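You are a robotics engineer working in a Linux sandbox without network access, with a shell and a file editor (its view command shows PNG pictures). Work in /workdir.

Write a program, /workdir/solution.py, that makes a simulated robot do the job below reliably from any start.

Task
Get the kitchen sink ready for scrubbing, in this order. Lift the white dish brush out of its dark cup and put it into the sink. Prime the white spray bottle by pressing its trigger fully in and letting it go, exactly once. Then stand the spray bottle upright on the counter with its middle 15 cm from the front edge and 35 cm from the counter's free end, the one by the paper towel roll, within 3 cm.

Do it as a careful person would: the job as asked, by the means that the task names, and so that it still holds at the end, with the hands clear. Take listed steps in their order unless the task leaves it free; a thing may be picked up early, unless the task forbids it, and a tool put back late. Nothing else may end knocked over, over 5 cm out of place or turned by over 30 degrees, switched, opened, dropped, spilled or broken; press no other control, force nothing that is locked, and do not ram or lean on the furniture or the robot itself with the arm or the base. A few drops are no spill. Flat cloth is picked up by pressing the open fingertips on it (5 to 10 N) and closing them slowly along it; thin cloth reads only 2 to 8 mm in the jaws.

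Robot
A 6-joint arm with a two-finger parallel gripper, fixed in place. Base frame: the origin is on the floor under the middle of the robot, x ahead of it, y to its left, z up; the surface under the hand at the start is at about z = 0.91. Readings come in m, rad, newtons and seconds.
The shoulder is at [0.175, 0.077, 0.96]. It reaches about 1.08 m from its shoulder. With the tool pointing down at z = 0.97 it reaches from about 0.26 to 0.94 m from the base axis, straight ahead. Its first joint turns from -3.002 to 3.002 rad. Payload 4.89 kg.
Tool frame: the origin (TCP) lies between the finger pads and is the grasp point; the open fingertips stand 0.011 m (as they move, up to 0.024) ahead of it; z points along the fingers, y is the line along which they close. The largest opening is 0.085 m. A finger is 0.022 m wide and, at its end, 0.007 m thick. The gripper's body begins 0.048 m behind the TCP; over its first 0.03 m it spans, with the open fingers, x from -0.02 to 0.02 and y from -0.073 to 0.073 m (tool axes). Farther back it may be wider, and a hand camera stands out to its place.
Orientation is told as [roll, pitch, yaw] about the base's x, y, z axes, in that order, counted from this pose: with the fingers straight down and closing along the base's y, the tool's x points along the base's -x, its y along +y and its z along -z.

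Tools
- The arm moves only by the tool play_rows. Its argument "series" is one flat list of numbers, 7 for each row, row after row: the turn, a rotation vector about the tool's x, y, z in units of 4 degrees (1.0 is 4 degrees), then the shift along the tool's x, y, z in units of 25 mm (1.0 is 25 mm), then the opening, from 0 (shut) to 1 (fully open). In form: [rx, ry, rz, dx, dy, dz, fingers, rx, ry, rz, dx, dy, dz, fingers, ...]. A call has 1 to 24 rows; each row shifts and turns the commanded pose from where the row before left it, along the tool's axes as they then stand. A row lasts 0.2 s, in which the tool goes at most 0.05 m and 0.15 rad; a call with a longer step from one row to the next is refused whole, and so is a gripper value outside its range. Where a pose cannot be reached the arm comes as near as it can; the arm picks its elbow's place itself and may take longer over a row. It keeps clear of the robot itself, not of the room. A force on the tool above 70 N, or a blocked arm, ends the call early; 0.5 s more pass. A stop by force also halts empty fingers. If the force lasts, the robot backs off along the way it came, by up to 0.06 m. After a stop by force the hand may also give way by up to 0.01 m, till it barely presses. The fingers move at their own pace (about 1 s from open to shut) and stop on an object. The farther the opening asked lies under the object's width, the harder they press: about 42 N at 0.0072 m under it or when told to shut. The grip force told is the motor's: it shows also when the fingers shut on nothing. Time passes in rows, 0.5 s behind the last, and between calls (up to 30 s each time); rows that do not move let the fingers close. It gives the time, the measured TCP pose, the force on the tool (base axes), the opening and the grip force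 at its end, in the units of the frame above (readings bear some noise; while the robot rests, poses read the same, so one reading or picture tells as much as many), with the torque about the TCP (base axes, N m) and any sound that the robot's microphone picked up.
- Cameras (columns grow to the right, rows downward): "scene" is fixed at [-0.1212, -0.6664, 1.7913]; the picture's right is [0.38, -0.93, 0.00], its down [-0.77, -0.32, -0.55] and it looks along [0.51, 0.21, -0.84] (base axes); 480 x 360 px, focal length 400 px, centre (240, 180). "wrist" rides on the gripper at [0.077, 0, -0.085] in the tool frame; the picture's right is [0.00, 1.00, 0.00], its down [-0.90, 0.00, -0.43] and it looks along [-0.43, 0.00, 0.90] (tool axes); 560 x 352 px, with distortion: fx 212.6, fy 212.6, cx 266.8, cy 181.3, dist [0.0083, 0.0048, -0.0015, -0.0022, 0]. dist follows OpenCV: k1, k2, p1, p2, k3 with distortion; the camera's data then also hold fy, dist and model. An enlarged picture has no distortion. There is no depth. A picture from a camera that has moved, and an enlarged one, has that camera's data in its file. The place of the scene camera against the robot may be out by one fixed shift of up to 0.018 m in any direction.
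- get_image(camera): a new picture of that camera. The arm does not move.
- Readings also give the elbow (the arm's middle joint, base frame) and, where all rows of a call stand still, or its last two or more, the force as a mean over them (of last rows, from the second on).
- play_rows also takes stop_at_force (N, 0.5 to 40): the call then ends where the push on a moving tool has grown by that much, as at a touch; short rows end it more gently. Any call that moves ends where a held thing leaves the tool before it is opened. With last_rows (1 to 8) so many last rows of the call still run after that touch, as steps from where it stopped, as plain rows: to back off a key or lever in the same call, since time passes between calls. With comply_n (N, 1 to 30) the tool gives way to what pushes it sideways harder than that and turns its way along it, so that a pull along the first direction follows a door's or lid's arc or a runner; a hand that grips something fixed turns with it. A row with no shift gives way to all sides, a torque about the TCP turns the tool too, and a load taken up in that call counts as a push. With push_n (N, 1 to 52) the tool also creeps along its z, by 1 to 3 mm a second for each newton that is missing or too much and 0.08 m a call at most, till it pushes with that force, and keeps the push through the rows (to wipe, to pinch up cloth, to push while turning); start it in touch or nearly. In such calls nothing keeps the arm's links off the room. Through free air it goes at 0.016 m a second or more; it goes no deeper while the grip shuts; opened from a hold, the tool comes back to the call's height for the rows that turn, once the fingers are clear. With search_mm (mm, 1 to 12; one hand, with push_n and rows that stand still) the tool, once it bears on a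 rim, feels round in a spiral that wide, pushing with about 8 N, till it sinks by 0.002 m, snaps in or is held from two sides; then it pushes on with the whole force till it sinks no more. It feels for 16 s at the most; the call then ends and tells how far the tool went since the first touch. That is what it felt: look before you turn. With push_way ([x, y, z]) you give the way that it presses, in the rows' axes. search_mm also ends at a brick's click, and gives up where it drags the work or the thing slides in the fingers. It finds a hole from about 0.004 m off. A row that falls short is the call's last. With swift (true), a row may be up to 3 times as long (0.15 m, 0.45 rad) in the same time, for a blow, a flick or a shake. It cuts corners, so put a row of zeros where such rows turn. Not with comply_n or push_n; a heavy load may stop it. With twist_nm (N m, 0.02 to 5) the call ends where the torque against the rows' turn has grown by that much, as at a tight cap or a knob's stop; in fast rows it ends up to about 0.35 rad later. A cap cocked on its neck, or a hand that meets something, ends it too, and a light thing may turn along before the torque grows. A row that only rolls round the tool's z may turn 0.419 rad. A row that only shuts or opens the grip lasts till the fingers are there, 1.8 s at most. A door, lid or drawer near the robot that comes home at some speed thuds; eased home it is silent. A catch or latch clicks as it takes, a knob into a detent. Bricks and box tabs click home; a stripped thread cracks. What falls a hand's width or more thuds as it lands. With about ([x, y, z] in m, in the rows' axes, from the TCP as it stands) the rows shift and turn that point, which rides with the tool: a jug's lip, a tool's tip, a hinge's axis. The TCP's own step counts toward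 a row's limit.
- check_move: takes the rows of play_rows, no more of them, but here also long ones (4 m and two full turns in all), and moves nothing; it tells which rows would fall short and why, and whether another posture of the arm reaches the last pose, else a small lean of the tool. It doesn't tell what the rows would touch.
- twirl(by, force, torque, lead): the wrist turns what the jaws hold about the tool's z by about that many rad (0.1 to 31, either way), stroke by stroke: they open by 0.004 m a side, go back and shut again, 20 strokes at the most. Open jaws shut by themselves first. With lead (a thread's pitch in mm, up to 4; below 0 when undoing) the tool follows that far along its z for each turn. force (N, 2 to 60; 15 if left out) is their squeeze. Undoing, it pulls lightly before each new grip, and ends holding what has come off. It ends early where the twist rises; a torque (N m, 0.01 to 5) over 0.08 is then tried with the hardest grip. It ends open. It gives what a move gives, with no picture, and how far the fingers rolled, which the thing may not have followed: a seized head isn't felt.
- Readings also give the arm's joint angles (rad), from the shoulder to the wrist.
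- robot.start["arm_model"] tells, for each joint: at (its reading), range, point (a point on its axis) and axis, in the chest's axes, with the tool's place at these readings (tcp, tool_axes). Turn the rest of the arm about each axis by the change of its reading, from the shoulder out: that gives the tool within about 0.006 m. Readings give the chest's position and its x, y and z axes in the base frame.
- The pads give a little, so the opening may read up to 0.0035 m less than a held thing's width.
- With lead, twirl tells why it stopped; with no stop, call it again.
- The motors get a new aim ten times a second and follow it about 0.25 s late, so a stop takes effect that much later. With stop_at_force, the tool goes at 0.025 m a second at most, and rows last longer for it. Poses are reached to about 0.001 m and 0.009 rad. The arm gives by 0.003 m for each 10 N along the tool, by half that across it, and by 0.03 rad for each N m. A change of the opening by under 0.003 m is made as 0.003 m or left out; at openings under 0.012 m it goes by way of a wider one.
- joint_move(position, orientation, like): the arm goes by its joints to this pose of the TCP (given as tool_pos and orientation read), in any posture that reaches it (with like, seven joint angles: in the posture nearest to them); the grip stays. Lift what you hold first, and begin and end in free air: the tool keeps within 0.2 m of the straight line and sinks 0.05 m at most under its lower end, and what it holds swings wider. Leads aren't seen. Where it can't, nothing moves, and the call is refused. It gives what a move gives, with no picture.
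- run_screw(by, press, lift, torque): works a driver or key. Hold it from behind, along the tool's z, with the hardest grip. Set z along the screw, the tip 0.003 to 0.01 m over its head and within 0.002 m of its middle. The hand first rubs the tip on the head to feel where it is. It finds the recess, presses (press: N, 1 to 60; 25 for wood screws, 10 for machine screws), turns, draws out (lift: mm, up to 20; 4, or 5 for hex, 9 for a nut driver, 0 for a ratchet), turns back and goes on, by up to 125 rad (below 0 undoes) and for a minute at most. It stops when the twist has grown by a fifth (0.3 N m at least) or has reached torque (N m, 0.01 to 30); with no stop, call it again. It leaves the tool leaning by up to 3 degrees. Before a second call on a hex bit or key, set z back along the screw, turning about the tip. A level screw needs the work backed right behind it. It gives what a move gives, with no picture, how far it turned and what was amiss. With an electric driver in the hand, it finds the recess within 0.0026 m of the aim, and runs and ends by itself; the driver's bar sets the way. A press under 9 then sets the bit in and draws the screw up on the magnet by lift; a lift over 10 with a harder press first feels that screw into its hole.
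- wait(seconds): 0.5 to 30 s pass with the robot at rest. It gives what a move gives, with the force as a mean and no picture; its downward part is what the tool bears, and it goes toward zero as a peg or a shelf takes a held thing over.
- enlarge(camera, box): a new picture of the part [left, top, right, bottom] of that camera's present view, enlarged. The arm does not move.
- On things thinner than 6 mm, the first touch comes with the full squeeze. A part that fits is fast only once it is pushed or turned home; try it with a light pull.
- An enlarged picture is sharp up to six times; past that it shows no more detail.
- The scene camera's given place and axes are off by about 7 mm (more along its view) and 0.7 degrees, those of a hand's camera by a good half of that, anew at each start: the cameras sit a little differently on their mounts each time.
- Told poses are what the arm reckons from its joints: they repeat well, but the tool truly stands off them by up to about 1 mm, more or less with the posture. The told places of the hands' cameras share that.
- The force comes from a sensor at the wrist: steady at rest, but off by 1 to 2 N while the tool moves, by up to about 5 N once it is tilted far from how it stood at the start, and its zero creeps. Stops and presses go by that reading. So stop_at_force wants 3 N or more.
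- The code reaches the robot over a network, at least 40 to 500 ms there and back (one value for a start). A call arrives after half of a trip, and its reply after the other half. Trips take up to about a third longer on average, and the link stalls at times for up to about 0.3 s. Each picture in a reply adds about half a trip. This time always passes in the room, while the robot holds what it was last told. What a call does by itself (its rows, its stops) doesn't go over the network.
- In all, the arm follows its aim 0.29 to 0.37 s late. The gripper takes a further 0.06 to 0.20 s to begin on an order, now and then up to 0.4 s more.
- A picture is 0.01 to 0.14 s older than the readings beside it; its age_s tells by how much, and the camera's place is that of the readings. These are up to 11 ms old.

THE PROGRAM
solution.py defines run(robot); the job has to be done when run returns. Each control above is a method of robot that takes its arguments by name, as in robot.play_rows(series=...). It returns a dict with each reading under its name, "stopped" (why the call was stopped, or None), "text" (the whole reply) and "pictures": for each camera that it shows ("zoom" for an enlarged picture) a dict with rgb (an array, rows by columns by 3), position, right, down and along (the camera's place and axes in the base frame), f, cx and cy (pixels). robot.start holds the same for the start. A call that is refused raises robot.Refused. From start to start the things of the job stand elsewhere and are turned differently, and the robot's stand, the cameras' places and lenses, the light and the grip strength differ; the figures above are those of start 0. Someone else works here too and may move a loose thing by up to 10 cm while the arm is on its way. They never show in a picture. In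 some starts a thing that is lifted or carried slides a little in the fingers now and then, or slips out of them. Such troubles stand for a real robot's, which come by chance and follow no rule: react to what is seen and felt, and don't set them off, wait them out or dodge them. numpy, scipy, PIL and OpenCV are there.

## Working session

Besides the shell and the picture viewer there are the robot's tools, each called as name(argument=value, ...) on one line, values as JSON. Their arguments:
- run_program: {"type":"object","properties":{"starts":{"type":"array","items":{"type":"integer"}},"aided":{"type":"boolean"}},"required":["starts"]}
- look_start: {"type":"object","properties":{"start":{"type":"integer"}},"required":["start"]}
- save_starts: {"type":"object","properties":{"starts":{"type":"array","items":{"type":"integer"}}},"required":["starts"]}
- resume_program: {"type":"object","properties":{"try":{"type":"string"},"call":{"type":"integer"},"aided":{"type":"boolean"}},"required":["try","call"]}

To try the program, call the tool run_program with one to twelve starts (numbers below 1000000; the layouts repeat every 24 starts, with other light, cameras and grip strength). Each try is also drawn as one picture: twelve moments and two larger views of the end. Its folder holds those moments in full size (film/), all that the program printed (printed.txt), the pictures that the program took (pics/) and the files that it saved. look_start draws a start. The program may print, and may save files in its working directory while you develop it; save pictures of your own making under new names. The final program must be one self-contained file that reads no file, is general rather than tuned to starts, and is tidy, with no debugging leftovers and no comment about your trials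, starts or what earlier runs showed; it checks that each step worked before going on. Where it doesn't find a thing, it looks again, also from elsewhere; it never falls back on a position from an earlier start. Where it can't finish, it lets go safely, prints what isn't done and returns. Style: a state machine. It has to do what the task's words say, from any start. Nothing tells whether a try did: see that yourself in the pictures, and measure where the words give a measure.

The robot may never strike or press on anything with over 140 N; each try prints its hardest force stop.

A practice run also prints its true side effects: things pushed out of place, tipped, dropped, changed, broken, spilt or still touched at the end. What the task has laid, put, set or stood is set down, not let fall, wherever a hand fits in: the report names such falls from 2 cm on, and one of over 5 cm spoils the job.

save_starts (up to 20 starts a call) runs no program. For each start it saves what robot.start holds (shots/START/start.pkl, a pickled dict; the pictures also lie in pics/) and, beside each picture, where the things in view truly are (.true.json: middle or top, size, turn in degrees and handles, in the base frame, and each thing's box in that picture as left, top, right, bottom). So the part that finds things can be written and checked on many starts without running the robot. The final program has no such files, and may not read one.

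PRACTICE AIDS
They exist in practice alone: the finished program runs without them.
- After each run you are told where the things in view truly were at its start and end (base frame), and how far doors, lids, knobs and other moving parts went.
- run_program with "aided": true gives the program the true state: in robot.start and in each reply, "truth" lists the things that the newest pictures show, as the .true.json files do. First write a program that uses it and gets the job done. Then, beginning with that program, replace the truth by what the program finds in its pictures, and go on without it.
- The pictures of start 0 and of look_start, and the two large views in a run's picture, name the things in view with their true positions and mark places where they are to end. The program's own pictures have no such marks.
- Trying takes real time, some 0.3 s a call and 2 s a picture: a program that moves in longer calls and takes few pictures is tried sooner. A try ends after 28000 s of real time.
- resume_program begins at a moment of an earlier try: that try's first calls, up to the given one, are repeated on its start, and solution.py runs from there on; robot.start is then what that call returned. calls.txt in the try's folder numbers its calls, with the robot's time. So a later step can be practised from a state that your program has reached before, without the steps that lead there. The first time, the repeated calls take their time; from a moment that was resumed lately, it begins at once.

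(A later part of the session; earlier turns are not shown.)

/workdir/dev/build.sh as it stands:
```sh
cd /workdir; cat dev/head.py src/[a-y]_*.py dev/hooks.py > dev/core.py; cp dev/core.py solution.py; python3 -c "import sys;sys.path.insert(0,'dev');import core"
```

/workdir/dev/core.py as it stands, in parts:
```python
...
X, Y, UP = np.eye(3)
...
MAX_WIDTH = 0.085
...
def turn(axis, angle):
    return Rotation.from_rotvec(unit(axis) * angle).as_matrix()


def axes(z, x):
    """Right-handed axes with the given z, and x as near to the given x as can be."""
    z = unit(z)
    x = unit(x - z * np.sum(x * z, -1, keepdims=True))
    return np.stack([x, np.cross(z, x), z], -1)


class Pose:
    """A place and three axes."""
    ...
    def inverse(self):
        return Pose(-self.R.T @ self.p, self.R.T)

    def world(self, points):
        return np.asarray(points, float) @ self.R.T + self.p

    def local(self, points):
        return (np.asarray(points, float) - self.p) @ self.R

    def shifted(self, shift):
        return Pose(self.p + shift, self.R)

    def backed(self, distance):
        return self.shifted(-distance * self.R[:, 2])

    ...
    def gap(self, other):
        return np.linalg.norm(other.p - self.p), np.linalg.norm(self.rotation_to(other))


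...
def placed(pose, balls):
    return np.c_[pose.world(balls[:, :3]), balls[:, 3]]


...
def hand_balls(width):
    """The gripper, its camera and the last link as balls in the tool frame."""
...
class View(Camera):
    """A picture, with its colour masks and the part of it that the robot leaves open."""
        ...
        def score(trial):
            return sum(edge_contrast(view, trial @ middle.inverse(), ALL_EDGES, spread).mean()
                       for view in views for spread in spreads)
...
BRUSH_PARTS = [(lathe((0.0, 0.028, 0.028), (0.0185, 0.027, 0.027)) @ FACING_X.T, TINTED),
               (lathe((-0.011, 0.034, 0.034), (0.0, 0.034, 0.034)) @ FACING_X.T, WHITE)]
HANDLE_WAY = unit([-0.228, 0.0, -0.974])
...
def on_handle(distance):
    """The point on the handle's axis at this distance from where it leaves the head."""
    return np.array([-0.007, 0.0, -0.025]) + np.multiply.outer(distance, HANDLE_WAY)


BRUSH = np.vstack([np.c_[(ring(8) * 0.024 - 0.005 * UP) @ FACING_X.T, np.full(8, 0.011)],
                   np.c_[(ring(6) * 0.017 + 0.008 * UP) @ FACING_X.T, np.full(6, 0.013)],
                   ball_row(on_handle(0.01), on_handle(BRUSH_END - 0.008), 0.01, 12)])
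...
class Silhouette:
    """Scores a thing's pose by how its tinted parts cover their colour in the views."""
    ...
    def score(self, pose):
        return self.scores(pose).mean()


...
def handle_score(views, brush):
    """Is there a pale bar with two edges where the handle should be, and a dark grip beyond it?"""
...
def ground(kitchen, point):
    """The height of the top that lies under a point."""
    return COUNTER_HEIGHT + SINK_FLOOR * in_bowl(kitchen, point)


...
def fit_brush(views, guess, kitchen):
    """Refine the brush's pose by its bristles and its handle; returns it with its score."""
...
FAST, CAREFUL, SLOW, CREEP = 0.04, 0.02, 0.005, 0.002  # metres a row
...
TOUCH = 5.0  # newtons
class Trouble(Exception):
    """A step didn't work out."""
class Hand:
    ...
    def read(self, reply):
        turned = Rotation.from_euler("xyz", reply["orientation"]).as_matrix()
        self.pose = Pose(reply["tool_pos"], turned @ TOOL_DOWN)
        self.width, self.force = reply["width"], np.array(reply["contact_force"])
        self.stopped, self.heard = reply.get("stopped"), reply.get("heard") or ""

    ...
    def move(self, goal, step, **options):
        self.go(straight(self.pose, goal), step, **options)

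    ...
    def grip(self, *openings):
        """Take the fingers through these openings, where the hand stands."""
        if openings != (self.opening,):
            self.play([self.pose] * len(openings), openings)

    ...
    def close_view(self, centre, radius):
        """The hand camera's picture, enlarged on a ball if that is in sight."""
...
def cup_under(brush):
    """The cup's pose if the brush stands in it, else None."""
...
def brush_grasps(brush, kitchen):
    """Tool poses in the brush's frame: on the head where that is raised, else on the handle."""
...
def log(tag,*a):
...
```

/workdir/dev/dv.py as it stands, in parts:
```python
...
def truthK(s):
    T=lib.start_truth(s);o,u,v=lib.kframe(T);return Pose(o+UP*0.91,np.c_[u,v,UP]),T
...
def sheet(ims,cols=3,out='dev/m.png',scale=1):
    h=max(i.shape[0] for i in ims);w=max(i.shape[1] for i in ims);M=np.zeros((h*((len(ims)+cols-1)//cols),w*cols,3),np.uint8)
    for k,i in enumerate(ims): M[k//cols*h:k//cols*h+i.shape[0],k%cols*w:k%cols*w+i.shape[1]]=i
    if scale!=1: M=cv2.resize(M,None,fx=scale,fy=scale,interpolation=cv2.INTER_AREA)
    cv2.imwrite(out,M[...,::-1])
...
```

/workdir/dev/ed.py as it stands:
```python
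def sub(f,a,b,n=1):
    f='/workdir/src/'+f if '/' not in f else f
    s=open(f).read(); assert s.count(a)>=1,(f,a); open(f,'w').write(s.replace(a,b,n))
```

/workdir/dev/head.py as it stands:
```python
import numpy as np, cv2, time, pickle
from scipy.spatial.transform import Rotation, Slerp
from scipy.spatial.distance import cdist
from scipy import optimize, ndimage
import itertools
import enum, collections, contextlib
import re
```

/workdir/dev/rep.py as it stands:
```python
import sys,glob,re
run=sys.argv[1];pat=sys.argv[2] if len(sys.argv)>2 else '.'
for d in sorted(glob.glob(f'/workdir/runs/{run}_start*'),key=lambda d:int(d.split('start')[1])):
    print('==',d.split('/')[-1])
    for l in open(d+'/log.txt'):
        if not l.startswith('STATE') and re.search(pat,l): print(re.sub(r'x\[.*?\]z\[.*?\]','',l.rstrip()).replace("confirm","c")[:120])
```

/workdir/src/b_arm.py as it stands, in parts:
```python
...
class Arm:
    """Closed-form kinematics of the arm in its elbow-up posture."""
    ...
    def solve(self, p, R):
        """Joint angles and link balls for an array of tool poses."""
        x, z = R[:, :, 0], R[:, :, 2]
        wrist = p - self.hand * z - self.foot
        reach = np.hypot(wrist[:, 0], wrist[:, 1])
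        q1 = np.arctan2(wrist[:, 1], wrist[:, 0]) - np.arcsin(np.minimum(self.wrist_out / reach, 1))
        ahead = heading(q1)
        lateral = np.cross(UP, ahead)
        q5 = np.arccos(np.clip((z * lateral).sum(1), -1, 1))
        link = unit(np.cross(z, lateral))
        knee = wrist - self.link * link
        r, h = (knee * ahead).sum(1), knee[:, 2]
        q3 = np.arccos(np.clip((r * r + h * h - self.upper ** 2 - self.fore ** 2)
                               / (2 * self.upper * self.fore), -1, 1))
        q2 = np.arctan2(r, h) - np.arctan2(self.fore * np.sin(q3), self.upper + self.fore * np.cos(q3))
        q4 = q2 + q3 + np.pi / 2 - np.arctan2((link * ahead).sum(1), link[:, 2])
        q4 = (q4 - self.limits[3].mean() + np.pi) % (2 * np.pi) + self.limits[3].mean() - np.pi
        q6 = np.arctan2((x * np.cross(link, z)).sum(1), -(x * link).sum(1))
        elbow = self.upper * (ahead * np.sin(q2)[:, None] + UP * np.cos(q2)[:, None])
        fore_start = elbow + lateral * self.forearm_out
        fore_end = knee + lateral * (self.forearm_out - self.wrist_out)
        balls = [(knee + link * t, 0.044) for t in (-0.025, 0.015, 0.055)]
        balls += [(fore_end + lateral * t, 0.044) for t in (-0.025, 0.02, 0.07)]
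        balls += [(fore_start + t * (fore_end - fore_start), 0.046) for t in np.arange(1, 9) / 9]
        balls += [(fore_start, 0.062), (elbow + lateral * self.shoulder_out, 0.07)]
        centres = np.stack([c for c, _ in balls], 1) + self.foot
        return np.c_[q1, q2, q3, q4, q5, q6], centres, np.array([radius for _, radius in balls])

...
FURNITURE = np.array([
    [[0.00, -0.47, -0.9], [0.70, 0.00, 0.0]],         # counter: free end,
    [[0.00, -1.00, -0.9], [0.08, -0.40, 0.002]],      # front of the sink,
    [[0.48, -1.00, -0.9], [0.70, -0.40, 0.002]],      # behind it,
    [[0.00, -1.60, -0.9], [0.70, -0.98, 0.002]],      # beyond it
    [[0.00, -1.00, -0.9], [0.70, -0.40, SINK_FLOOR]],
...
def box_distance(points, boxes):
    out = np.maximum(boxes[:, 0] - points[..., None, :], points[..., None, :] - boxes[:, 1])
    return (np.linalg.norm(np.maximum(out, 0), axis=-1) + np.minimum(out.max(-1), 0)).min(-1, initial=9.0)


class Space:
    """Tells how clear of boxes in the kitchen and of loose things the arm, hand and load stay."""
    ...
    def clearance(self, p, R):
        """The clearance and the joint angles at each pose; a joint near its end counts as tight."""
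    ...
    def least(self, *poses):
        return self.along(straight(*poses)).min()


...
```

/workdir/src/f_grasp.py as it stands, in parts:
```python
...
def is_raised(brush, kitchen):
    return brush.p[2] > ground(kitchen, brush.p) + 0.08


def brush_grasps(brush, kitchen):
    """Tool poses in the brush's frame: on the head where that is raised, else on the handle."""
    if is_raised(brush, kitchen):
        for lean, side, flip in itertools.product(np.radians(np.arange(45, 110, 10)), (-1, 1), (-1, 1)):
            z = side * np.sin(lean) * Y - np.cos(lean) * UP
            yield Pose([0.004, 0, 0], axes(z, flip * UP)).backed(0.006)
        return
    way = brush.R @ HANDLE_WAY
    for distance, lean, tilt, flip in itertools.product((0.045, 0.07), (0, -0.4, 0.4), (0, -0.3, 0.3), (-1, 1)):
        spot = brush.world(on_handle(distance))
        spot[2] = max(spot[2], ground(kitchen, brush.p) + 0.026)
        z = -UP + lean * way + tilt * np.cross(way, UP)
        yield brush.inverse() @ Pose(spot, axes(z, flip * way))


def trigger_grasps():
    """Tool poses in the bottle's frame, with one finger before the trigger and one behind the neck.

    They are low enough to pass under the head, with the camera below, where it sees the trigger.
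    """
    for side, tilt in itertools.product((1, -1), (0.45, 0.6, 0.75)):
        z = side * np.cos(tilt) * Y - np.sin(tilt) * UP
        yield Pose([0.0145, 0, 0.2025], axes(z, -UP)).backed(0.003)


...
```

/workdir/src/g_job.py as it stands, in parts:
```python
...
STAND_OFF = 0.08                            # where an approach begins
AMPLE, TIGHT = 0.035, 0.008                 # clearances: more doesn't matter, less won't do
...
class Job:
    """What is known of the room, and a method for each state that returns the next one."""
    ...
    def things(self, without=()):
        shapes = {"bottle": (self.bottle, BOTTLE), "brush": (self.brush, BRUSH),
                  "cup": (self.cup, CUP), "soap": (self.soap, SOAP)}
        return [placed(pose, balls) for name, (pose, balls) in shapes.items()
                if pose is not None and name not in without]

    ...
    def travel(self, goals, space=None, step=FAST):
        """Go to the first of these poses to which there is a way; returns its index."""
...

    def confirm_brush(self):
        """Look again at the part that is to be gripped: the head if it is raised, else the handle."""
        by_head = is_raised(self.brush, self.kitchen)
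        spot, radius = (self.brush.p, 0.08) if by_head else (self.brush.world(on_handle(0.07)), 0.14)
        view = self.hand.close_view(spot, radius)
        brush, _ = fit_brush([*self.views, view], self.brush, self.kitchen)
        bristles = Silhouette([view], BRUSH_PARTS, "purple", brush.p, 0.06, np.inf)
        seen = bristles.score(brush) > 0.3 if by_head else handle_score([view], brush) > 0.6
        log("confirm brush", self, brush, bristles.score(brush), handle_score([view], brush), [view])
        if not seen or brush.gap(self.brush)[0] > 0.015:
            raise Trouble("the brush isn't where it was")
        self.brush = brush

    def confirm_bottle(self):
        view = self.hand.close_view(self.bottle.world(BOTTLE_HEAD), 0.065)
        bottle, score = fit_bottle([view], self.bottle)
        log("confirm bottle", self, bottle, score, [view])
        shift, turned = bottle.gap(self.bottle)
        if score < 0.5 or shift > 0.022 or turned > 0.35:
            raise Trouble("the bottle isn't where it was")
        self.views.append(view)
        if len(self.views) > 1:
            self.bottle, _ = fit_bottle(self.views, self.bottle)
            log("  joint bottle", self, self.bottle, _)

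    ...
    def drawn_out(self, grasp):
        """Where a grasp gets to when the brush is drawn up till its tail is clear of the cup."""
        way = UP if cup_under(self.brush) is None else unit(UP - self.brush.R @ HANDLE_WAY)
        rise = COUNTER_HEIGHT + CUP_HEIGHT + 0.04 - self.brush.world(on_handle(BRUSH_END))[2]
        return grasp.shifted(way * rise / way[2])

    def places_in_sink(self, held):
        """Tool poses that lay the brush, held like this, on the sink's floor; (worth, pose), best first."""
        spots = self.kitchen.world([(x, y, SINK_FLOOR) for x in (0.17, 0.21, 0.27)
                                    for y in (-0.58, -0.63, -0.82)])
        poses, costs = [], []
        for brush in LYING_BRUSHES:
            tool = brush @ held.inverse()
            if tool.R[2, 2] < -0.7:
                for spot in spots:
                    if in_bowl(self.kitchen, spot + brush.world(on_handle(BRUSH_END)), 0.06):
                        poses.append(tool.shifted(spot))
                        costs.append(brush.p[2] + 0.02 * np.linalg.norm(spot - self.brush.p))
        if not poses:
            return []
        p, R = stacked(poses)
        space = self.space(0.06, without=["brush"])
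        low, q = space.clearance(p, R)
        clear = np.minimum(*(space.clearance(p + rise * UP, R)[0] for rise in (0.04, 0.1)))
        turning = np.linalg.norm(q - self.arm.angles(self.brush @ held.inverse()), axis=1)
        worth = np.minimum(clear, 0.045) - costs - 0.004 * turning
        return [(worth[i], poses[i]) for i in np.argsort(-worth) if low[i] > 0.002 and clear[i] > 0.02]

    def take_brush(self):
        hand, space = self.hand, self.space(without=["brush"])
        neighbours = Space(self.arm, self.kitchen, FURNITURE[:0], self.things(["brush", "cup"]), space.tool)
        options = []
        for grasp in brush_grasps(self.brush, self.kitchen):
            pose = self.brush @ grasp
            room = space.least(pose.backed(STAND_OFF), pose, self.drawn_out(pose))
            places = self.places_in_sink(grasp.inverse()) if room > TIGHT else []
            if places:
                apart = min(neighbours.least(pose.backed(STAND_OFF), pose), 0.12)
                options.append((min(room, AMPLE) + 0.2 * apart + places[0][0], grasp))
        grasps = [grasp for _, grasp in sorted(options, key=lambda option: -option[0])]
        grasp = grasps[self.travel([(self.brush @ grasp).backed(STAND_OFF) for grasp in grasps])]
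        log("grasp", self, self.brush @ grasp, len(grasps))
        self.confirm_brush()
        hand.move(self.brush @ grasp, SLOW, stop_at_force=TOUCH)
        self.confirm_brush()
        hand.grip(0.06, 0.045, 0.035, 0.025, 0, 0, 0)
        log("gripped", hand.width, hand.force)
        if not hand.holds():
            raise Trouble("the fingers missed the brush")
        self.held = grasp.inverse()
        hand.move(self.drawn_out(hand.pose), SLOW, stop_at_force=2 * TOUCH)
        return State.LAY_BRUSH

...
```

```bash
cd /workdir && python3 - <<'E'
import sys; sys.path.insert(0,'dev')
from ed import sub
sub('b_arm.py',"""        balls = [(knee + link * t, 0.044) for t in (-0.025, 0.015, 0.055)]
        balls += [(fore_end + lateral * t, 0.044) for t in (-0.025, 0.02, 0.07)]
""","""        balls = [(knee + link * t, 0.046) for t in (-0.025, 0.015, 0.055)]
        balls += [(fore_end + lateral * t, 0.056) for t in (-0.02, 0.02, 0.06)]
""")
sub('g_job.py',"""        clear = np.minimum(*(space.clearance(p + rise * UP, R)[0] for rise in (0.04, 0.1)))
""","""        links = Space(self.arm, self.kitchen, FURNITURE, [], space.tool[:0]).clearance(p - 0.01 * UP, R)[0]
        clear = np.min([links, *(space.clearance(p + rise * UP, R)[0] for rise in (0.04, 0.1))], axis=0)
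""")
E
sh dev/build.sh
cat > dev/t12.py <<'E'
import sys; sys.path.insert(0,'/workdir/dev')
from dv import *
import multiprocessing as mp
def job(s,brushK):
    K,T=truthK(s); J=Job.__new__(Job); J.arm=Arm(pickle.load(open(f'shots/{s}/start.pkl','rb')));J.kitchen=K
    J.brush=K@brushK;J.cup=cup_under(J.brush);J.soap=Pose(K.world([0.385,-0.33,0]),np.eye(3))
    if 'dish soap bottle' in T: J.soap=Pose([*T['dish soap bottle']['centre'][:2],0.91],np.eye(3))
    b=T['spray bottle'];J.bottle=Pose([*b['centre'][:2],0.91],K.R@turn(UP,-np.pi/2))
    return J
def one(s):
    J=job(s,Pose([0.272,-0.399,0.227],axes([-0.24,-0.14,0.96],np.array([-0.95,0.24,-0.2]))))
    space=J.space(without=['brush']);neighbours = Space(J.arm, J.kitchen, FURNITURE[:0], J.things(["brush", "cup"]), space.tool)
    out=[]
    for g in brush_grasps(J.brush,J.kitchen):
        pose=J.brush@g;room=space.least(pose.backed(STAND_OFF),pose,J.drawn_out(pose))
        pl=J.places_in_sink(g.inverse()) if room>TIGHT else []
        if pl:
            apart = min(neighbours.least(pose.backed(STAND_OFF), pose), 0.12)
            P=pl[0][1];q,c,r=J.arm.solve(P.p[None],P.R[None]);cl=(box_distance(J.kitchen.local(c[0]),FURNITURE)-r).min()
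            out.append((round(min(room, AMPLE) + 0.2 * apart + pl[0][0],3),round(room,3),len(pl),round(cl,3),round(P.R[2,2],2)))
    out.sort(reverse=True)
    return f"{s} n={len(out)} "+str([tuple(map(float,o)) for o in out[:2]])
if __name__=='__main__':
    with mp.Pool(4) as p: print('\n'.join(p.map(one,range(24))))
E
python3 dev/t12.py
```

```text
0 n=10 [(0.039, 0.062, 15.0, 0.067, -0.95), (0.038, 0.053, 53.0, 0.062, -0.97)]
1 n=8 [(0.038, 0.057, 11.0, 0.063, -0.95), (0.037, 0.053, 43.0, 0.064, -0.99)]
2 n=10 [(0.038, 0.057, 11.0, 0.063, -0.95), (0.037, 0.053, 43.0, 0.064, -0.99)]
3 n=10 [(0.038, 0.057, 11.0, 0.063, -0.95), (0.037, 0.053, 43.0, 0.065, -0.99)]
4 n=10 [(0.038, 0.057, 11.0, 0.063, -0.95), (0.037, 0.053, 43.0, 0.064, -0.99)]
5 n=10 [(0.04, 0.067, 15.0, 0.065, -0.95), (0.039, 0.053, 50.0, 0.061, -0.97)]
6 n=10 [(0.039, 0.062, 15.0, 0.067, -0.95), (0.038, 0.053, 53.0, 0.062, -0.97)]
7 n=10 [(0.039, 0.062, 15.0, 0.066, -0.95), (0.038, 0.053, 53.0, 0.062, -0.97)]
8 n=10 [(0.039, 0.062, 15.0, 0.066, -0.95), (0.038, 0.053, 53.0, 0.062, -0.97)]
9 n=8 [(0.038, 0.058, 17.0, 0.069, -0.95), (0.037, 0.053, 60.0, 0.063, -0.97)]
10 n=8 [(0.038, 0.057, 11.0, 0.063, -0.95), (0.037, 0.053, 43.0, 0.065, -0.99)]
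11 n=5 [(0.027, 0.051, 4.0, 0.045, -0.87), (0.024, 0.035, 7.0, 0.045, -0.87)]
12 n=5 [(0.027, 0.051, 4.0, 0.045, -0.87), (0.024, 0.035, 7.0, 0.045, -0.87)]
13 n=9 [(0.034, 0.038, 6.0, 0.058, -0.95), (0.033, 0.038, 40.0, 0.062, -0.99)]
14 n=5 [(0.027, 0.051, 4.0, 0.045, -0.87), (0.024, 0.035, 7.0, 0.045, -0.87)]
15 n=10 [(0.039, 0.062, 15.0, 0.067, -0.95), (0.038, 0.053, 53.0, 0.062, -0.97)]
16 n=8 [(0.038, 0.057, 11.0, 0.063, -0.95), (0.037, 0.053, 43.0, 0.064, -0.99)]
17 n=8 [(0.038, 0.057, 11.0, 0.063, -0.95), (0.037, 0.053, 43.0, 0.064, -0.99)]
18 n=10 [(0.039, 0.062, 15.0, 0.066, -0.95), (0.038, 0.053, 53.0, 0.062, -0.97)]
19 n=10 [(0.04, 0.067, 15.0, 0.065, -0.95), (0.039, 0.053, 50.0, 0.061, -0.97)]
20 n=5 [(0.027, 0.051, 4.0, 0.045, -0.87), (0.024, 0.035, 7.0, 0.045, -0.87)]
21 n=10 [(0.036, 0.053, 53.0, 0.065, -0.99), (0.036, 0.037, 17.0, 0.064, -0.95)]
22 n=10 [(0.038, 0.057, 11.0, 0.063, -0.95), (0.037, 0.053, 43.0, 0.064, -0.99)]
23 n=10 [(0.039, 0.062, 15.0, 0.067, -0.95), (0.038, 0.053, 53.0, 0.062, -0.97)]
```

```bash
cd /workdir && nproc && cat > dev/t13.py <<'E'
import sys; sys.path.insert(0,'/workdir/dev')
from t12 import *
B0=Pose([0.272,-0.399,0.227],axes([-0.24,-0.14,0.96],np.array([-0.95,0.24,-0.2])))
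def variant(th,ph):
    cup=cup_under(B0.shifted(0.91*UP)).p-0.91*UP
    way=B0.R@HANDLE_WAY;neck=B0.world(on_handle(0.0))
    about=lambda c,R:Pose(c-R@c,R)
    return about(cup,turn(UP,th))@about(neck,turn(way,ph))@B0
def one(a):
    s,th,ph=a
    J=job(s,variant(np.radians(th),np.radians(ph)))
    space=J.space(without=['brush']);n=0;m=0
    for g in brush_grasps(J.brush,J.kitchen):
        pose=J.brush@g;room=space.least(pose.backed(STAND_OFF),pose,J.drawn_out(pose))
        m+=room>TIGHT
        n+=bool(J.places_in_sink(g.inverse()) if room>TIGHT else [])
    return f'{n}/{m}'
if __name__=='__main__':
    TH=(-90,-45,0,45,90,180);PH=(-90,-45,-20,0,20,45,90,180)
    with mp.Pool(4) as p:
        for s in (12,0,13):
            r=p.map(one,[(s,t,f) for t in TH for f in PH])
            print(s);[print('  ',t,*(x.rjust(6) for x in r[i*len(PH):(i+1)*len(PH)])) for i,t in enumerate(TH)]
E
time python3 dev/t13.py
```

```text
2
12
   -90  12/12   8/10    1/3    0/0    0/0    0/0   9/11    0/0
   -45    0/0  10/12    6/8    2/4    5/7    0/0    0/1    2/4
   0    2/4    1/2    1/2    5/9  11/13    0/2    4/5   6/10
   45    0/2    6/8  10/11    4/6    4/6    1/1    0/2    5/7
   90    0/0    2/4   9/11  10/12    6/7    0/0    0/0  10/12
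   180    0/0    0/0    0/0    0/0    0/0    0/0    0/0    0/0
0
   -90  12/12  10/10    2/2    0/0    0/0    0/0  11/13    0/0
   -45    0/0  13/13    8/8    6/6    6/6    0/0    1/3    4/6
   0    2/3    0/1    5/6  10/12  10/10    2/2    5/5   9/11
   45    0/2    6/7  10/12    3/5    4/6    1/1    2/2    6/6
   90    0/0    2/4   8/10   9/11    8/9    0/0    0/0  12/12
   180    0/0    0/0    0/0    0/0    0/0    0/0    0/0    0/0
13
   -90    0/0    0/0    2/4    0/0    0/0    0/0    0/0    0/0
   -45    0/0  10/12  10/12    4/6    2/4    0/0    1/2    4/6
   0    2/4    0/1    0/4   9/13  11/13    2/2    4/5   7/10
   45    0/2    6/8   9/10    2/4    2/4    1/1    0/2    2/4
   90    0/0    2/4   9/11   9/11    6/7    0/0    0/0  10/12
   180    0/0    0/0    0/0    0/0    0/0    0/0    0/0    0/0
real	0m27.988s
user	0m49.302s
sys	0m4.272s
```

```bash
cd /workdir && grep -n -A14 "^HANDLE_WAY\|^BRUSH \|^BRUSH=" src/d_things.py | head -50; grep -n "^CUP\|^SOAP" src/*.py; grep -n -A14 "^def handle_score" src/d_things.py
```

```text
40:HANDLE_WAY = unit([-0.228, 0.0, -0.974])
41-HANDLE_RADIUS = 0.0085
42-WHITE_END, BRUSH_END = 0.103, 0.212
43-
44-
45-def on_handle(distance):
46-    """The point on the handle's axis at this distance from where it leaves the head."""
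47-    return np.array([-0.007, 0.0, -0.025]) + np.multiply.outer(distance, HANDLE_WAY)
48-
49-
50:BRUSH = np.vstack([np.c_[(ring(8) * 0.024 - 0.005 * UP) @ FACING_X.T, np.full(8, 0.011)],
51-                   np.c_[(ring(6) * 0.017 + 0.008 * UP) @ FACING_X.T, np.full(6, 0.013)],
52-                   ball_row(on_handle(0.01), on_handle(BRUSH_END - 0.008), 0.01, 12)])
53-
54-CUP_HEIGHT, SOAP_CAP = 0.10, 0.238
55-CUP = ball_row((0, 0, 0.025), (0, 0, 0.075), 0.042, 3)
56-SOAP = np.vstack([ball_row((0, 0, 0.04), (0, 0, 0.15), 0.047, 4),
57-                  ball_row((0, 0, 0.20), (0, 0, SOAP_CAP), 0.025, 2)])
58-
59-
60-class Silhouette:
61-    """Scores a thing's pose by how its tinted parts cover their colour in the views."""
62-
63-    def __init__(self, views, parts, colour, centre, radius, shade_limit=3):
64-        """Black may be a shaded tinted part, up to shade_limit times the area that shows its colour."""
src/d_things.py:54:CUP_HEIGHT, SOAP_CAP = 0.10, 0.238
src/d_things.py:55:CUP = ball_row((0, 0, 0.025), (0, 0, 0.075), 0.042, 3)
src/d_things.py:56:SOAP = np.vstack([ball_row((0, 0, 0.04), (0, 0, 0.15), 0.047, 4),
134:def handle_score(views, brush):
135-    """Is there a pale bar with two edges where the handle should be, and a dark grip beyond it?"""
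136-    white = brush.world(on_handle(np.linspace(0.02, WHITE_END - 0.006, 12)))
137-    black = brush.world(on_handle(np.linspace(WHITE_END + 0.006, BRUSH_END - 0.01, 12)))
138-    line = np.vstack([white, black])
139-    offsets = np.array([-1.6, -0.5, 0, 0.5, 1.6])[:, None, None] * HANDLE_RADIUS
140-    total = 0.0
141-    for view in views:
142-        rays, to_head = unit(line - view.pose.p), brush.p - view.pose.p
143-        light, seen = view.sample(line + offsets * unit(np.cross(brush.R @ HANDLE_WAY, rays)))
144-        beside_head = np.linalg.norm(np.cross(rays, to_head), axis=1) > 0.03
145-        dark = np.clip((np.log(70) - light[1:4].mean(0)) / 0.6, 0, 1)
146-        steps = np.tanh(np.stack([light[1] - light[0], light[3] - light[4]]) / 0.3)
147-        pale_bar = (1 - dark) * (0.3 + 0.7 * np.abs(steps).mean(0))
148-        dark_bar = dark * (0.5 - 0.5 * np.minimum(steps, 0).mean(0))
```

```bash
cd /workdir && python3 - <<'E'
import sys; sys.path.insert(0,'dev')
from ed import sub
s=open('src/f_grasp.py').read()
a=s.index('def brush_grasps');b=s.index('def trigger_grasps')
s=s[:a]+'''def head_grasps(brush, kitchen):
    """Tool poses in the brush's frame that take its head, if raised, by back and bristles."""
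    if is_raised(brush, kitchen):
        for lean, side, flip in itertools.product(np.radians(np.arange(45, 110, 10)), (-1, 1), (-1, 1)):
            z = side * np.sin(lean) * Y - np.cos(lean) * UP
            yield Pose([0.004, 0, 0], axes(z, flip * UP)).backed(0.006)


def handle_grasps(brush, kitchen):
    """Tool poses in the brush's frame that take its handle: from above if it lies, else from all round."""
    way = brush.R @ HANDLE_WAY
    down, head = axes(way, -UP)[:, 0], BRUSH[np.linalg.norm(BRUSH[:, :3], axis=1) < 0.03]
    sides = np.radians(np.arange(0, 360, 20)) if is_raised(brush, kitchen) else (0, -0.3, 0.3)
    for distance, lean, side, flip in itertools.product((0.045, 0.07), (0, -0.4, 0.4), sides, (-1, 1)):
        spot = brush.world(on_handle(distance))
        spot[2] = max(spot[2], ground(kitchen, brush.p) + 0.026)
        grasp = brush.inverse() @ Pose(spot, axes(turn(way, side) @ down + lean * way, flip * way))
        hand = placed(grasp, hand_balls(MAX_WIDTH))
        if (cdist(hand[:, :3], head[:, :3]) - hand[:, 3:] - head[:, 3]).min() > 0.01:
            yield grasp


'''+s[b:]
open('src/f_grasp.py','w').write(s)
s=open('src/g_job.py').read()
a=s.index('    def confirm_brush');b=s.index('    def confirm_bottle')
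s=s[:a]+'''    def confirm_brush(self, grasp):
        """Look again at the head and at the part that is to be gripped."""
        view = self.hand.close_view(self.brush.world(grasp.p), 0.075 + 0.8 * np.linalg.norm(grasp.p))
        brush, _ = fit_brush([*self.views, view], self.brush, self.kitchen)
        bristles = Silhouette([view], BRUSH_PARTS, "purple", brush.p, 0.06, np.inf)
        seen = bristles.score(brush) > 0.3 or handle_score([view], brush) > 0.6
        log("confirm brush", self, brush, bristles.score(brush), handle_score([view], brush), [view])
        if not seen or brush.gap(self.brush)[0] > 0.015:
            raise Trouble("the brush isn't where it was")
        self.brush = brush

'''+s[b:]
a=s.index('    def take_brush');b=s.index('        hand.grip(0.06, 0.045, 0.035')
s=s[:a]+'''    def usable(self, grasps):
        """Those of the brush's grasps with room to take it and to lay it in the sink, best first."""
        space = self.space(without=["brush"])
        neighbours = Space(self.arm, self.kitchen, FURNITURE[:0], self.things(["brush", "cup"]), space.tool)
        options = []
        for grasp in grasps:
            pose = self.brush @ grasp
            room = space.least(pose.backed(STAND_OFF), pose, self.drawn_out(pose))
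            places = self.places_in_sink(grasp.inverse()) if room > TIGHT else []
            if places:
                apart = min(neighbours.least(pose.backed(STAND_OFF), pose), 0.12)
                options.append((min(room, AMPLE) + 0.2 * apart + places[0][0], grasp))
        return [grasp for _, grasp in sorted(options, key=lambda option: -option[0])]

    def take_brush(self):
        hand = self.hand
        grasps = self.usable(head_grasps(self.brush, self.kitchen))
        if len(grasps) < 3:
            grasps += self.usable(handle_grasps(self.brush, self.kitchen))
        grasp = grasps[self.travel([(self.brush @ grasp).backed(STAND_OFF) for grasp in grasps])]
        log("grasp", self, self.brush @ grasp, len(grasps))
        self.confirm_brush(grasp)
        hand.move(self.brush @ grasp, SLOW, stop_at_force=TOUCH)
        self.confirm_brush(grasp)
'''+s[b:]
open('src/g_job.py','w').write(s)
E
sh dev/build.sh
python3 - <<'E'
s=open('/workdir/dev/t13.py').read()
a=s.index("    space=J.space");b=s.index("if __name__")
s=s[:a]+"    return f'{len(J.usable(head_grasps(J.brush,J.kitchen)))}/{len(J.usable(handle_grasps(J.brush,J.kitchen)))}'\n"+s[b:]
s=s.replace("PH=(-90,-45,-20,0,20,45,90,180)","PH=(-90,-45,-20,0,45,180)").replace("Pool(4)","Pool(2)").replace("(12,0,13)","(12,13)")
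open('/workdir/dev/t13.py','w').write(s)
E
time python3 dev/t13.py
```

```text
12
   -90  12/23   8/24   1/26   0/23   0/27    0/7
   -45    0/7  10/12   6/12   2/13   0/14   2/11
   0    2/2    1/3    1/5    5/5    0/5    6/5
   45   0/13    6/8   10/8   4/10    1/7   5/12
   90   0/13   2/16   9/15  10/15   0/15  10/15
   180    0/0    0/0    0/0    0/0    0/0    0/0
13
   -90    0/0    0/0    2/0    0/0    0/0    0/0
   -45    0/0   10/2   10/2    4/2    0/2    4/2
   0    2/2    0/3    0/5    9/5    2/5    7/5
   45    0/7    6/4    9/4    2/6    1/3    2/8
   90    0/7    2/7    9/7    9/7    0/7   10/7
   180    0/0    0/0    0/0    0/0    0/0    0/0
real	0m54.240s
user	1m31.793s
sys	0m5.199s
```

```bash
cd /workdir && sh dev/build.sh && cat >> solution.py <<'E'
head_grasps = lambda *a: []
E
```

```text
(no output)
```

run_program(starts=[12,0,13])

```text
start 12: the program ran to its end; ended at 172 s after 93 calls; force stops 0; side effects: none; picture: runs/042_start12/film.png
truly, at the start (base frame, m): dish brush middle [0.359, -0.648, 1.044], turned -146.0 degrees; kitchen sink middle [0.096, -0.866, 0.826], turned -45.0 degrees; spray bottle trigger middle [0.402, -0.447, 1.135], turned to -0.0 degrees (shut 0.0, open 20.0); spray bottle middle [0.428, -0.421, 1.045], turned 45.0 degrees; kitchen counter top [0.361, -0.417, 0.91], turned -45.0 degrees; thyme jar middle [0.462, -0.759, 1.25], turned -103.0 degrees; cinnamon jar middle [0.509, -0.712, 1.25], turned -145.0 degrees; dish soap bottle middle [0.508, -0.607, 1.035], turned -75.0 degrees; brush cup middle [0.399, -0.671, 0.96], turned -45.0 degrees; chili jar middle [0.416, -0.805, 1.25], turned -148.0 degrees; turmeric jar middle [0.556, -0.665, 1.25], turned -156.0 degrees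; paper towel roll middle [0.594, -0.493, 1.058], turned -45.0 degrees
truly, at the end (base frame, m): dish brush middle [0.087, -0.765, 0.771], turned 128.0 degrees; kitchen sink middle [0.096, -0.866, 0.826], turned -45.0 degrees; spray bottle trigger middle [0.237, -0.539, 1.135], turned to -0.0 degrees (shut 0.0, open 20.0); spray bottle middle [0.263, -0.513, 1.045], turned 45.0 degrees; kitchen counter top [0.361, -0.417, 0.91], turned -45.0 degrees; paper towel roll middle [0.594, -0.493, 1.058], turned -45.0 degrees; dish soap bottle middle [0.508, -0.607, 1.035], turned -75.0 degrees
truly, parts that move: spray bottle trigger turns from 0 (shut) to 20 (open) degrees: -0 at the start, -0 to 20 on the way, -0 at the end; faucet spout turns from -35 (shut) to 35 (open) degrees: 0 at the start, 0 to 0 on the way, 0 at the end; faucet lever turns from 0 (shut) to 30 (open) degrees: -0 at the start, -0 to -0 on the way, -0 at the end; top counter drawer slides from 0 (shut) to 359 (open) mm: 0 at the start, 0 to 0 on the way, 0 at the end; left sink door turns from 0 (shut) to 90 (open) degrees: 0 at the start, 0 to 0 on the way, 0 at the end
While putting the brush into the sink: the brush isn't where it was
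The trigger went fully in; clicks heard: 1.
The brush lies in the sink and the spray bottle stands in its place.

start 0: the program ran to its end; ended at 141 s after 76 calls; force stops 0; side effects: none; picture: runs/042_start0/film.png
truly, at the start (base frame, m): dish brush middle [0.429, -0.577, 1.044], turned -146.0 degrees; kitchen sink middle [0.166, -0.795, 0.826], turned -45.0 degrees; spray bottle trigger middle [0.456, -0.385, 1.135], turned to -0.0 degrees (shut 0.0, open 20.0); spray bottle middle [0.482, -0.36, 1.045], turned 45.0 degrees; kitchen counter top [0.431, -0.346, 0.91], turned -45.0 degrees; paper towel roll middle [0.665, -0.422, 1.058], turned -45.0 degrees; oregano jar middle [0.673, -0.548, 1.25], turned -166.0 degrees; turmeric jar middle [0.626, -0.595, 1.25], turned -156.0 degrees; cumin jar middle [0.719, -0.502, 1.25], turned -133.0 degrees; cinnamon jar middle [0.579, -0.642, 1.25], turned -145.0 degrees; paprika jar middle [0.766, -0.455, 1.25], turned -97.0 degrees; dish soap bottle middle [0.579, -0.537, 1.035], turned -75.0 degrees; thyme jar middle [0.533, -0.688, 1.25], turned -103.0 degrees; paper towel stand middle [0.662, -0.421, 1.075], turned 155.0 degrees; chili jar middle [0.486, -0.735, 1.25], turned -148.0 degrees; brush cup middle [0.469, -0.6, 0.96], turned -45.0 degrees
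truly, at the end (base frame, m): dish brush middle [0.159, -0.7, 0.771], turned 130.0 degrees; kitchen sink middle [0.166, -0.795, 0.826], turned -45.0 degrees; spray bottle trigger middle [0.31, -0.47, 1.135], turned to -0.0 degrees (shut 0.0, open 20.0); spray bottle middle [0.335, -0.444, 1.045], turned 46.0 degrees; kitchen counter top [0.431, -0.346, 0.91], turned -45.0 degrees; cinnamon jar middle [0.579, -0.642, 1.25], turned -145.0 degrees
truly, parts that move: spray bottle trigger turns from 0 (shut) to 20 (open) degrees: -0 at the start, -0 to 20 on the way, -0 at the end; faucet spout turns from -35 (shut) to 35 (open) degrees: 0 at the start, 0 to 0 on the way, 0 at the end; faucet lever turns from 0 (shut) to 30 (open) degrees: -0 at the start, -0 to -0 on the way, -0 at the end
The trigger went fully in; clicks heard: 1.
The brush lies in the sink and the spray bottle stands in its place.

start 13: the program ran to its end; ended at 196 s after 111 calls; force stops 0; side effects: none; picture: runs/042_start13/film.png
truly, at the start (base frame, m): dish brush middle [0.324, -0.613, 1.044], turned -146.0 degrees; kitchen sink middle [0.06, -0.831, 0.826], turned -45.0 degrees; spray bottle trigger middle [0.325, -0.395, 1.135], turned to -0.0 degrees (shut 0.0, open 20.0); spray bottle middle [0.351, -0.369, 1.045], turned 45.0 degrees; kitchen counter top [0.325, -0.382, 0.91], turned -45.0 degrees; mug middle [-0.249, -1.036, 1.04], turned 125.0 degrees; faucet spout middle [0.145, -0.911, 1.049], turned to 0.0 degrees (shut -35.0, open 35.0); garlic jar middle [0.147, -1.004, 1.249], turned -109.0 degrees; cloves jar middle [0.194, -0.957, 1.25], turned -106.0 degrees; basil jar middle [0.24, -0.91, 1.249], turned -166.0 degrees; basil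 jar lid middle [0.24, -0.91, 1.291], turned -166.0 degrees; mixing tub middle [-0.135, -1.192, 1.075], turned -45.0 degrees; nutmeg jar middle [0.287, -0.863, 1.25], turned -134.0 degrees
truly, at the end (base frame, m): dish brush middle [0.057, -0.757, 0.771], turned 144.0 degrees; kitchen sink middle [0.06, -0.831, 0.826], turned -45.0 degrees; spray bottle trigger middle [0.207, -0.501, 1.135], turned to -0.0 degrees (shut 0.0, open 20.0); spray bottle middle [0.234, -0.476, 1.045], turned 43.0 degrees; kitchen counter top [0.325, -0.382, 0.91], turned -45.0 degrees; paper towel roll middle [0.559, -0.457, 1.058], turned -45.0 degrees; cinnamon jar middle [0.474, -0.677, 1.25], turned -145.0 degrees; turmeric jar middle [0.52, -0.63, 1.25], turned -156.0 degrees; dish soap bottle middle [0.473, -0.572, 1.035], turned -75.0 degrees
truly, parts that move: spray bottle trigger turns from 0 (shut) to 20 (open) degrees: -0 at the start, -0 to 20 on the way, -0 at the end; faucet spout turns from -35 (shut) to 35 (open) degrees: 0 at the start, 0 to 0 on the way, 0 at the end; faucet lever turns from 0 (shut) to 30 (open) degrees: -0 at the start, -0 to -0 on the way, -0 at the end
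While putting the brush into the sink: the brush isn't where it was
While putting the brush into the sink: the brush isn't where it was
The trigger went fully in; clicks heard: 1.
The brush lies in the sink and the spray bottle stands in its place.
```

```bash
cd /workdir && python3 dev/rep.py 042 'brush|TROUBLE|gripped|touched|place|CHECK' | grep -v "0.024 \["; grep -c blocked runs/042*/reads.txt; python3 - <<'E'
import sys; sys.path.insert(0,'dev')
from dv import *
sheet([cv2.resize(cv2.imread(f)[...,::-1],(560,352)) for f in ['runs/042_start12/ov03.jpg','runs/042_start12/ov04.jpg','runs/042_start13/ov03.jpg','runs/042_start13/ov04.jpg','runs/042_start0/ov03.jpg','runs/042_start0/ov04.jpg']],cols=2,scale=0.8)
E
```

```text
== 042_start0
brush [0.274,-0.4,0.225] 1.679 0.781
c brush [0.273,-0.4,0.226] 0.848 0.823
c brush [0.274,-0.4,0.226] 0.000 0.751
gripped 0.018 [0.0, -0.1, 3.0]
place [0.237,-0.645,-0.141]
touched 0.014 [-0.5, 1.5, 0.5] 0.018
laid brush [0.252,-0.566,-0.138] 1.834 0.920
touched -0.000 [0.3, 1.0, -6.0] 0.024
== 042_start12
brush [0.273,-0.402,0.224] 1.488 0.588
c brush [0.273,-0.402,0.225] 0.712 0.699
c brush [0.273,-0.402,0.225] 0.000 0.475
TROUBLE the brush isn't where it was
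brush [0.272,-0.4,0.224] 1.623 0.720
c brush [0.272,-0.4,0.226] 0.862 0.801
c brush [0.271,-0.4,0.226] 0.000 0.726
gripped 0.018 [-2.5, -1.6, -2.0]
place [0.234,-0.645,-0.141]
touched 0.013 [1.1, 0.2, 1.5] 0.018
laid brush [0.246,-0.57,-0.125] 1.872 0.963
touched -0.000 [-1.2, -0.3, -7.1] 0.024
== 042_start13
brush [0.274,-0.4,0.228] 1.504 0.612
c brush [0.274,-0.399,0.228] 0.734 0.672
c brush [0.274,-0.4,0.227] 0.000 0.471
TROUBLE the brush isn't where it was
brush [0.273,-0.399,0.229] 1.511 0.612
c brush [0.273,-0.399,0.228] 0.892 0.719
c brush [0.273,-0.399,0.229] 0.000 0.375
TROUBLE the brush isn't where it was
brush [0.273,-0.398,0.227] 1.611 0.738
c brush [0.273,-0.398,0.227] 0.877 0.784
c brush [0.273,-0.399,0.229] 0.000 0.726
gripped 0.018 [-3.7, 5.7, 0.3]
place [0.253,-0.65,-0.141]
touched 0.012 [0.9, -0.9, 1.4] 0.018
laid brush [0.252,-0.576,-0.132] 1.761 0.970
touched -0.000 [0.0, -1.0, -6.1] 0.024
runs/042_start0/reads.txt:0
runs/042_start12/reads.txt:0
runs/042_start13/reads.txt:0
```

View /workdir/dev/m.png

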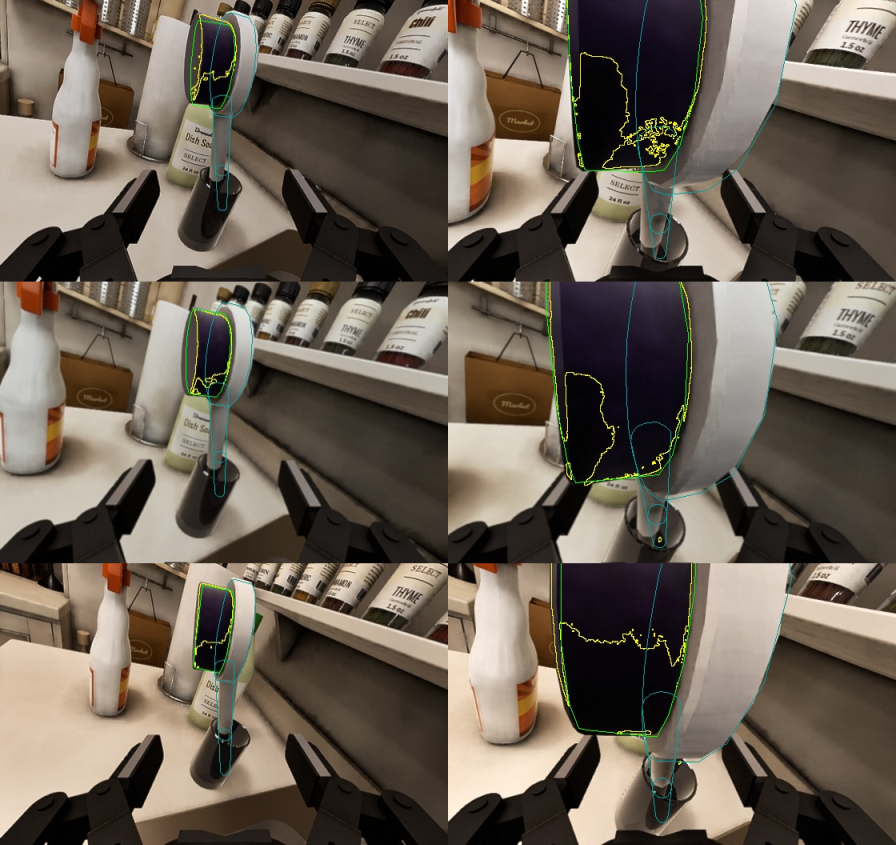

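```bash
cd /workdir && sed -n 60,133p src/d_things.py; grep -n -A16 "def window" src/c_see.py
```

```text
class Silhouette:
    """Scores a thing's pose by how its tinted parts cover their colour in the views."""

    def __init__(self, views, parts, colour, centre, radius, shade_limit=3):
        """Black may be a shaded tinted part, up to shade_limit times the area that shows its colour."""
        self.shade_limit = shade_limit
        self.points = np.vstack([points for points, _ in parts])
        self.splits = np.cumsum([len(points) for points, _ in parts])[:-1]
        self.middles = np.array([points.mean(0) for points, _ in parts])
        self.kinds = [kind for _, kind in parts]
        self.crops = []
        for view in views:
            window = view.window(centre, radius)
            if window is not None:
                low, high = window
                stride = int((high - low).max() // 220) + 1
                part = np.s_[low[1]:high[1]:stride, low[0]:high[0]:stride]
                seen = view.masks[colour][part]
                shade = view.masks["black"][part] & ~seen & (colour == "purple")  # its shaded side
                self.crops.append((view, low, stride, seen, shade, view.open[part] > 0))

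    def scores(self, pose):
        """For each view, the share of pixels on which the model and the picture agree."""
        points, middles = pose.world(self.points), pose.world(self.middles)
        scores = []
        for view, low, stride, seen, shade, in_sight in self.crops:
            corners = np.split(((view.project(points) - low) * (16 / stride)).astype(np.int32), self.splits)
            drawn = np.zeros(seen.shape, np.uint8)
            for i in np.argsort(-np.linalg.norm(middles - view.pose.p, axis=1)):
                cv2.fillConvexPoly(drawn, cv2.convexHull(corners[i]), self.kinds[i], cv2.LINE_8, 4)
            tinted = drawn == TINTED
            agreed = np.count_nonzero(tinted & seen)
            agreed += min(0.8 * np.count_nonzero(tinted & shade), self.shade_limit * (agreed + 1))
            present = tinted & in_sight | seen & (drawn != EITHER) | shade & (drawn == WHITE)
            scores.append(agreed / (np.count_nonzero(present) + 5))
        return np.array(scores or [0.0])

    def score(self, pose):
        return self.scores(pose).mean()


def fit_bottle(views, guess):
    """Refine the pose of the bottle, standing on the counter; returns it with its score."""
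    match = Silhouette(views, BOTTLE_PARTS, "orange", guess.world(BOTTLE_HEAD), 0.075)
    pose, score = Pose([*guess.p[:2], COUNTER_HEIGHT], guess.R), 0.0
    steps = np.array([0.003, 0.003, 0.003 * (len(views) > 1), 0, 0, 0.08])  # one view tells no height
    for scale in (2.0, 0.7):
        pose, score = improve(match.score, pose, scale * steps)
    return pose, score


def over_counter(kitchen, point, margin=0.03):
    x, y, _ = kitchen.local(point)
    return -margin < x < 0.6 and RIM[0, 1] < y < margin


def find_bottle(views, kitchen):
    """The upright bottle, by its orange collar, trigger and nozzle; returns pose and score."""
    guesses = []
    for view in views:
        for ray in view.blobs("orange"):
            spot = view.at_height(ray, COUNTER_HEIGHT + BOTTLE_HEAD[2])
            if spot is None or not over_counter(kitchen, spot):
                continue
            match = Silhouette(views, BOTTLE_PARTS, "orange", spot, 0.085)
            for angle in np.arange(12) * np.pi / 6:
                for ahead in (0.0, 0.02, 0.045):
                    R = turn(UP, angle)
                    pose = Pose(spot - R @ (ahead, 0, BOTTLE_HEAD[2]), R)
                    guesses.append((match.score(pose), pose))
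    guesses.sort(key=lambda g: -g[0])
    return max((fit_bottle(views, pose) for _, pose in guesses[:4]), key=lambda f: f[1], default=(None, 0.0))


40:    def window(self, centre, radius):
41-        """The picture's box (low and high corner) that shows a ball, or None."""
42-        outline = self.outline(centre, radius)
43-        if outline is None:
44-            return None
45-        low = np.maximum(outline.min(0), 0).astype(int)
46-        high = np.minimum(outline.max(0), self.size).astype(int)
47-        return (low, high) if (high - low).min() >= 8 else None
48-
49-    def at_height(self, ray, z):
50-        """Where a ray comes down to a height, or None."""
51-        reach = (z - self.pose.p[2]) / ray[2] if abs(ray[2]) > 0.1 else -1
52-        return self.pose.p + reach * ray if reach > 0 else None
53-
54-
55-class View(Camera):
56-    """A picture, with its colour masks and the part of it that the robot leaves open."""
```

```bash
cd /workdir && sed -n 1,39p src/c_see.py
```

```text
# ---------------------------------------------------------------- pictures

class Camera:
    """Where a camera is and how it draws."""

    def __init__(self, picture):
        self.pose = Pose(picture["position"],
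                         np.column_stack([picture[k] for k in ("right", "down", "along")]))
        self.focal = np.array([picture["f"], picture.get("fy", picture["f"])], float)
        self.centre = np.array([picture["cx"], picture["cy"]], float)
        self.dist = np.array(picture.get("dist", np.zeros(5)), float)
        self.size = np.array(picture["rgb"].shape[1::-1])

    def project(self, points):
        local = self.pose.local(points)
        flat = np.clip(local[..., :2] / np.maximum(local[..., 2:], 1e-4), -4, 4)
        x, y = flat[..., 0], flat[..., 1]
        k1, k2, p1, p2, k3 = self.dist
        r2 = np.minimum(x * x + y * y, 4)
        gain = 1 + r2 * (k1 + r2 * (k2 + r2 * k3))
        bent = np.stack([x * gain + 2 * p1 * x * y + p2 * (r2 + 2 * x * x),
                         y * gain + 2 * p2 * x * y + p1 * (r2 + 2 * y * y)], -1)
        return bent * self.focal + self.centre

    def ray(self, pixel):
        flat = cv2.undistortPoints(((pixel - self.centre) / self.focal).reshape(1, 1, 2),
                                   np.eye(3), self.dist).ravel()
        return unit(self.pose.R @ np.r_[flat, 1])

    def outline(self, centre, radius):
        """Pixels round a ball, or None if it isn't in front of the camera."""
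        way = centre - self.pose.p
        distance = np.linalg.norm(way)
        if distance < 1.2 * radius or way @ self.pose.R[:, 2] < 0.5 * radius:
            return None
        across = axes(way, self.pose.R[:, 0] + 0.01 * self.pose.R[:, 1])
        spread = radius / np.sqrt(1 - (radius / distance) ** 2)
        return self.project(centre + spread * ring(12) @ across.T)
```

```bash
cd /workdir && python3 - <<'E'
import sys; sys.path.insert(0,'dev')
from ed import sub
sub('g_job.py','''"purple", brush.p, 0.06, np.inf)''','''"purple", brush.p, 0.04, np.inf)''')
from dv import *
import glob
for f in sorted(glob.glob('runs/04[12]*/v*.pkl'))+sorted(glob.glob('runs/02[3-9]*/v*.pkl')):
    tag,raw,T,p=pickle.load(open(f,'rb'))
    if tag=='confirm brush':
        v=View(*raw);b=Pose(*p)
        print(f[5:-4],*[round(Silhouette([v],BRUSH_PARTS,'purple',b.p,r,np.inf).score(b),2) for r in(0.06,0.04)],round(np.linalg.norm(b.p-v.pose.p),3),end=' | ')
E
```

```text
041_start104/v03 0.77 0.77 0.195 | 041_start104/v04 0.61 0.62 0.128 | 041_start110/v03 0.81 0.82 0.188 | 041_start110/v04 0.75 0.76 0.119 | 041_start111/v03 0.89 0.9 0.187 | 041_start111/v04 0.81 0.81 0.117 | 041_start205/v03 0.82 0.85 0.194 | 041_start205/v04 0.82 0.85 0.125 | 041_start207/v03 0.73 0.76 0.186 | 041_start207/v04 0.58 0.59 0.117 | 041_start213/v03 0.78 0.8 0.181 | 041_start213/v04 0.61 0.62 0.112 | 041_start227/v03 0.85 0.86 0.186 | 041_start227/v04 0.77 0.76 0.115 | 041_start228/v03 0.84 0.85 0.187 | 041_start228/v04 0.8 0.8 0.118 | 041_start228/v07 0.8 0.79 0.186 | 041_start228/v08 0.74 0.75 0.117 | 042_start0/v03 0.85 0.85 0.137 | 042_start0/v04 0.0 0.84 0.057 | 042_start12/v03 0.71 0.72 0.137 | 042_start12/v04 0.0 0.9 0.056 | 042_start12/v07 0.86 0.86 0.138 | 042_start12/v08 0.0 0.79 0.056 | 042_start13/v03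 0.73 0.74 0.134 | 042_start13/v04 0.0 0.93 0.054 | 042_start13/v07 0.89 0.9 0.134 | 042_start13/v08 0.0 0.8 0.054 | 042_start13/v11 0.88 0.88 0.135 | 042_start13/v12 0.0 0.81 0.053 | 
```

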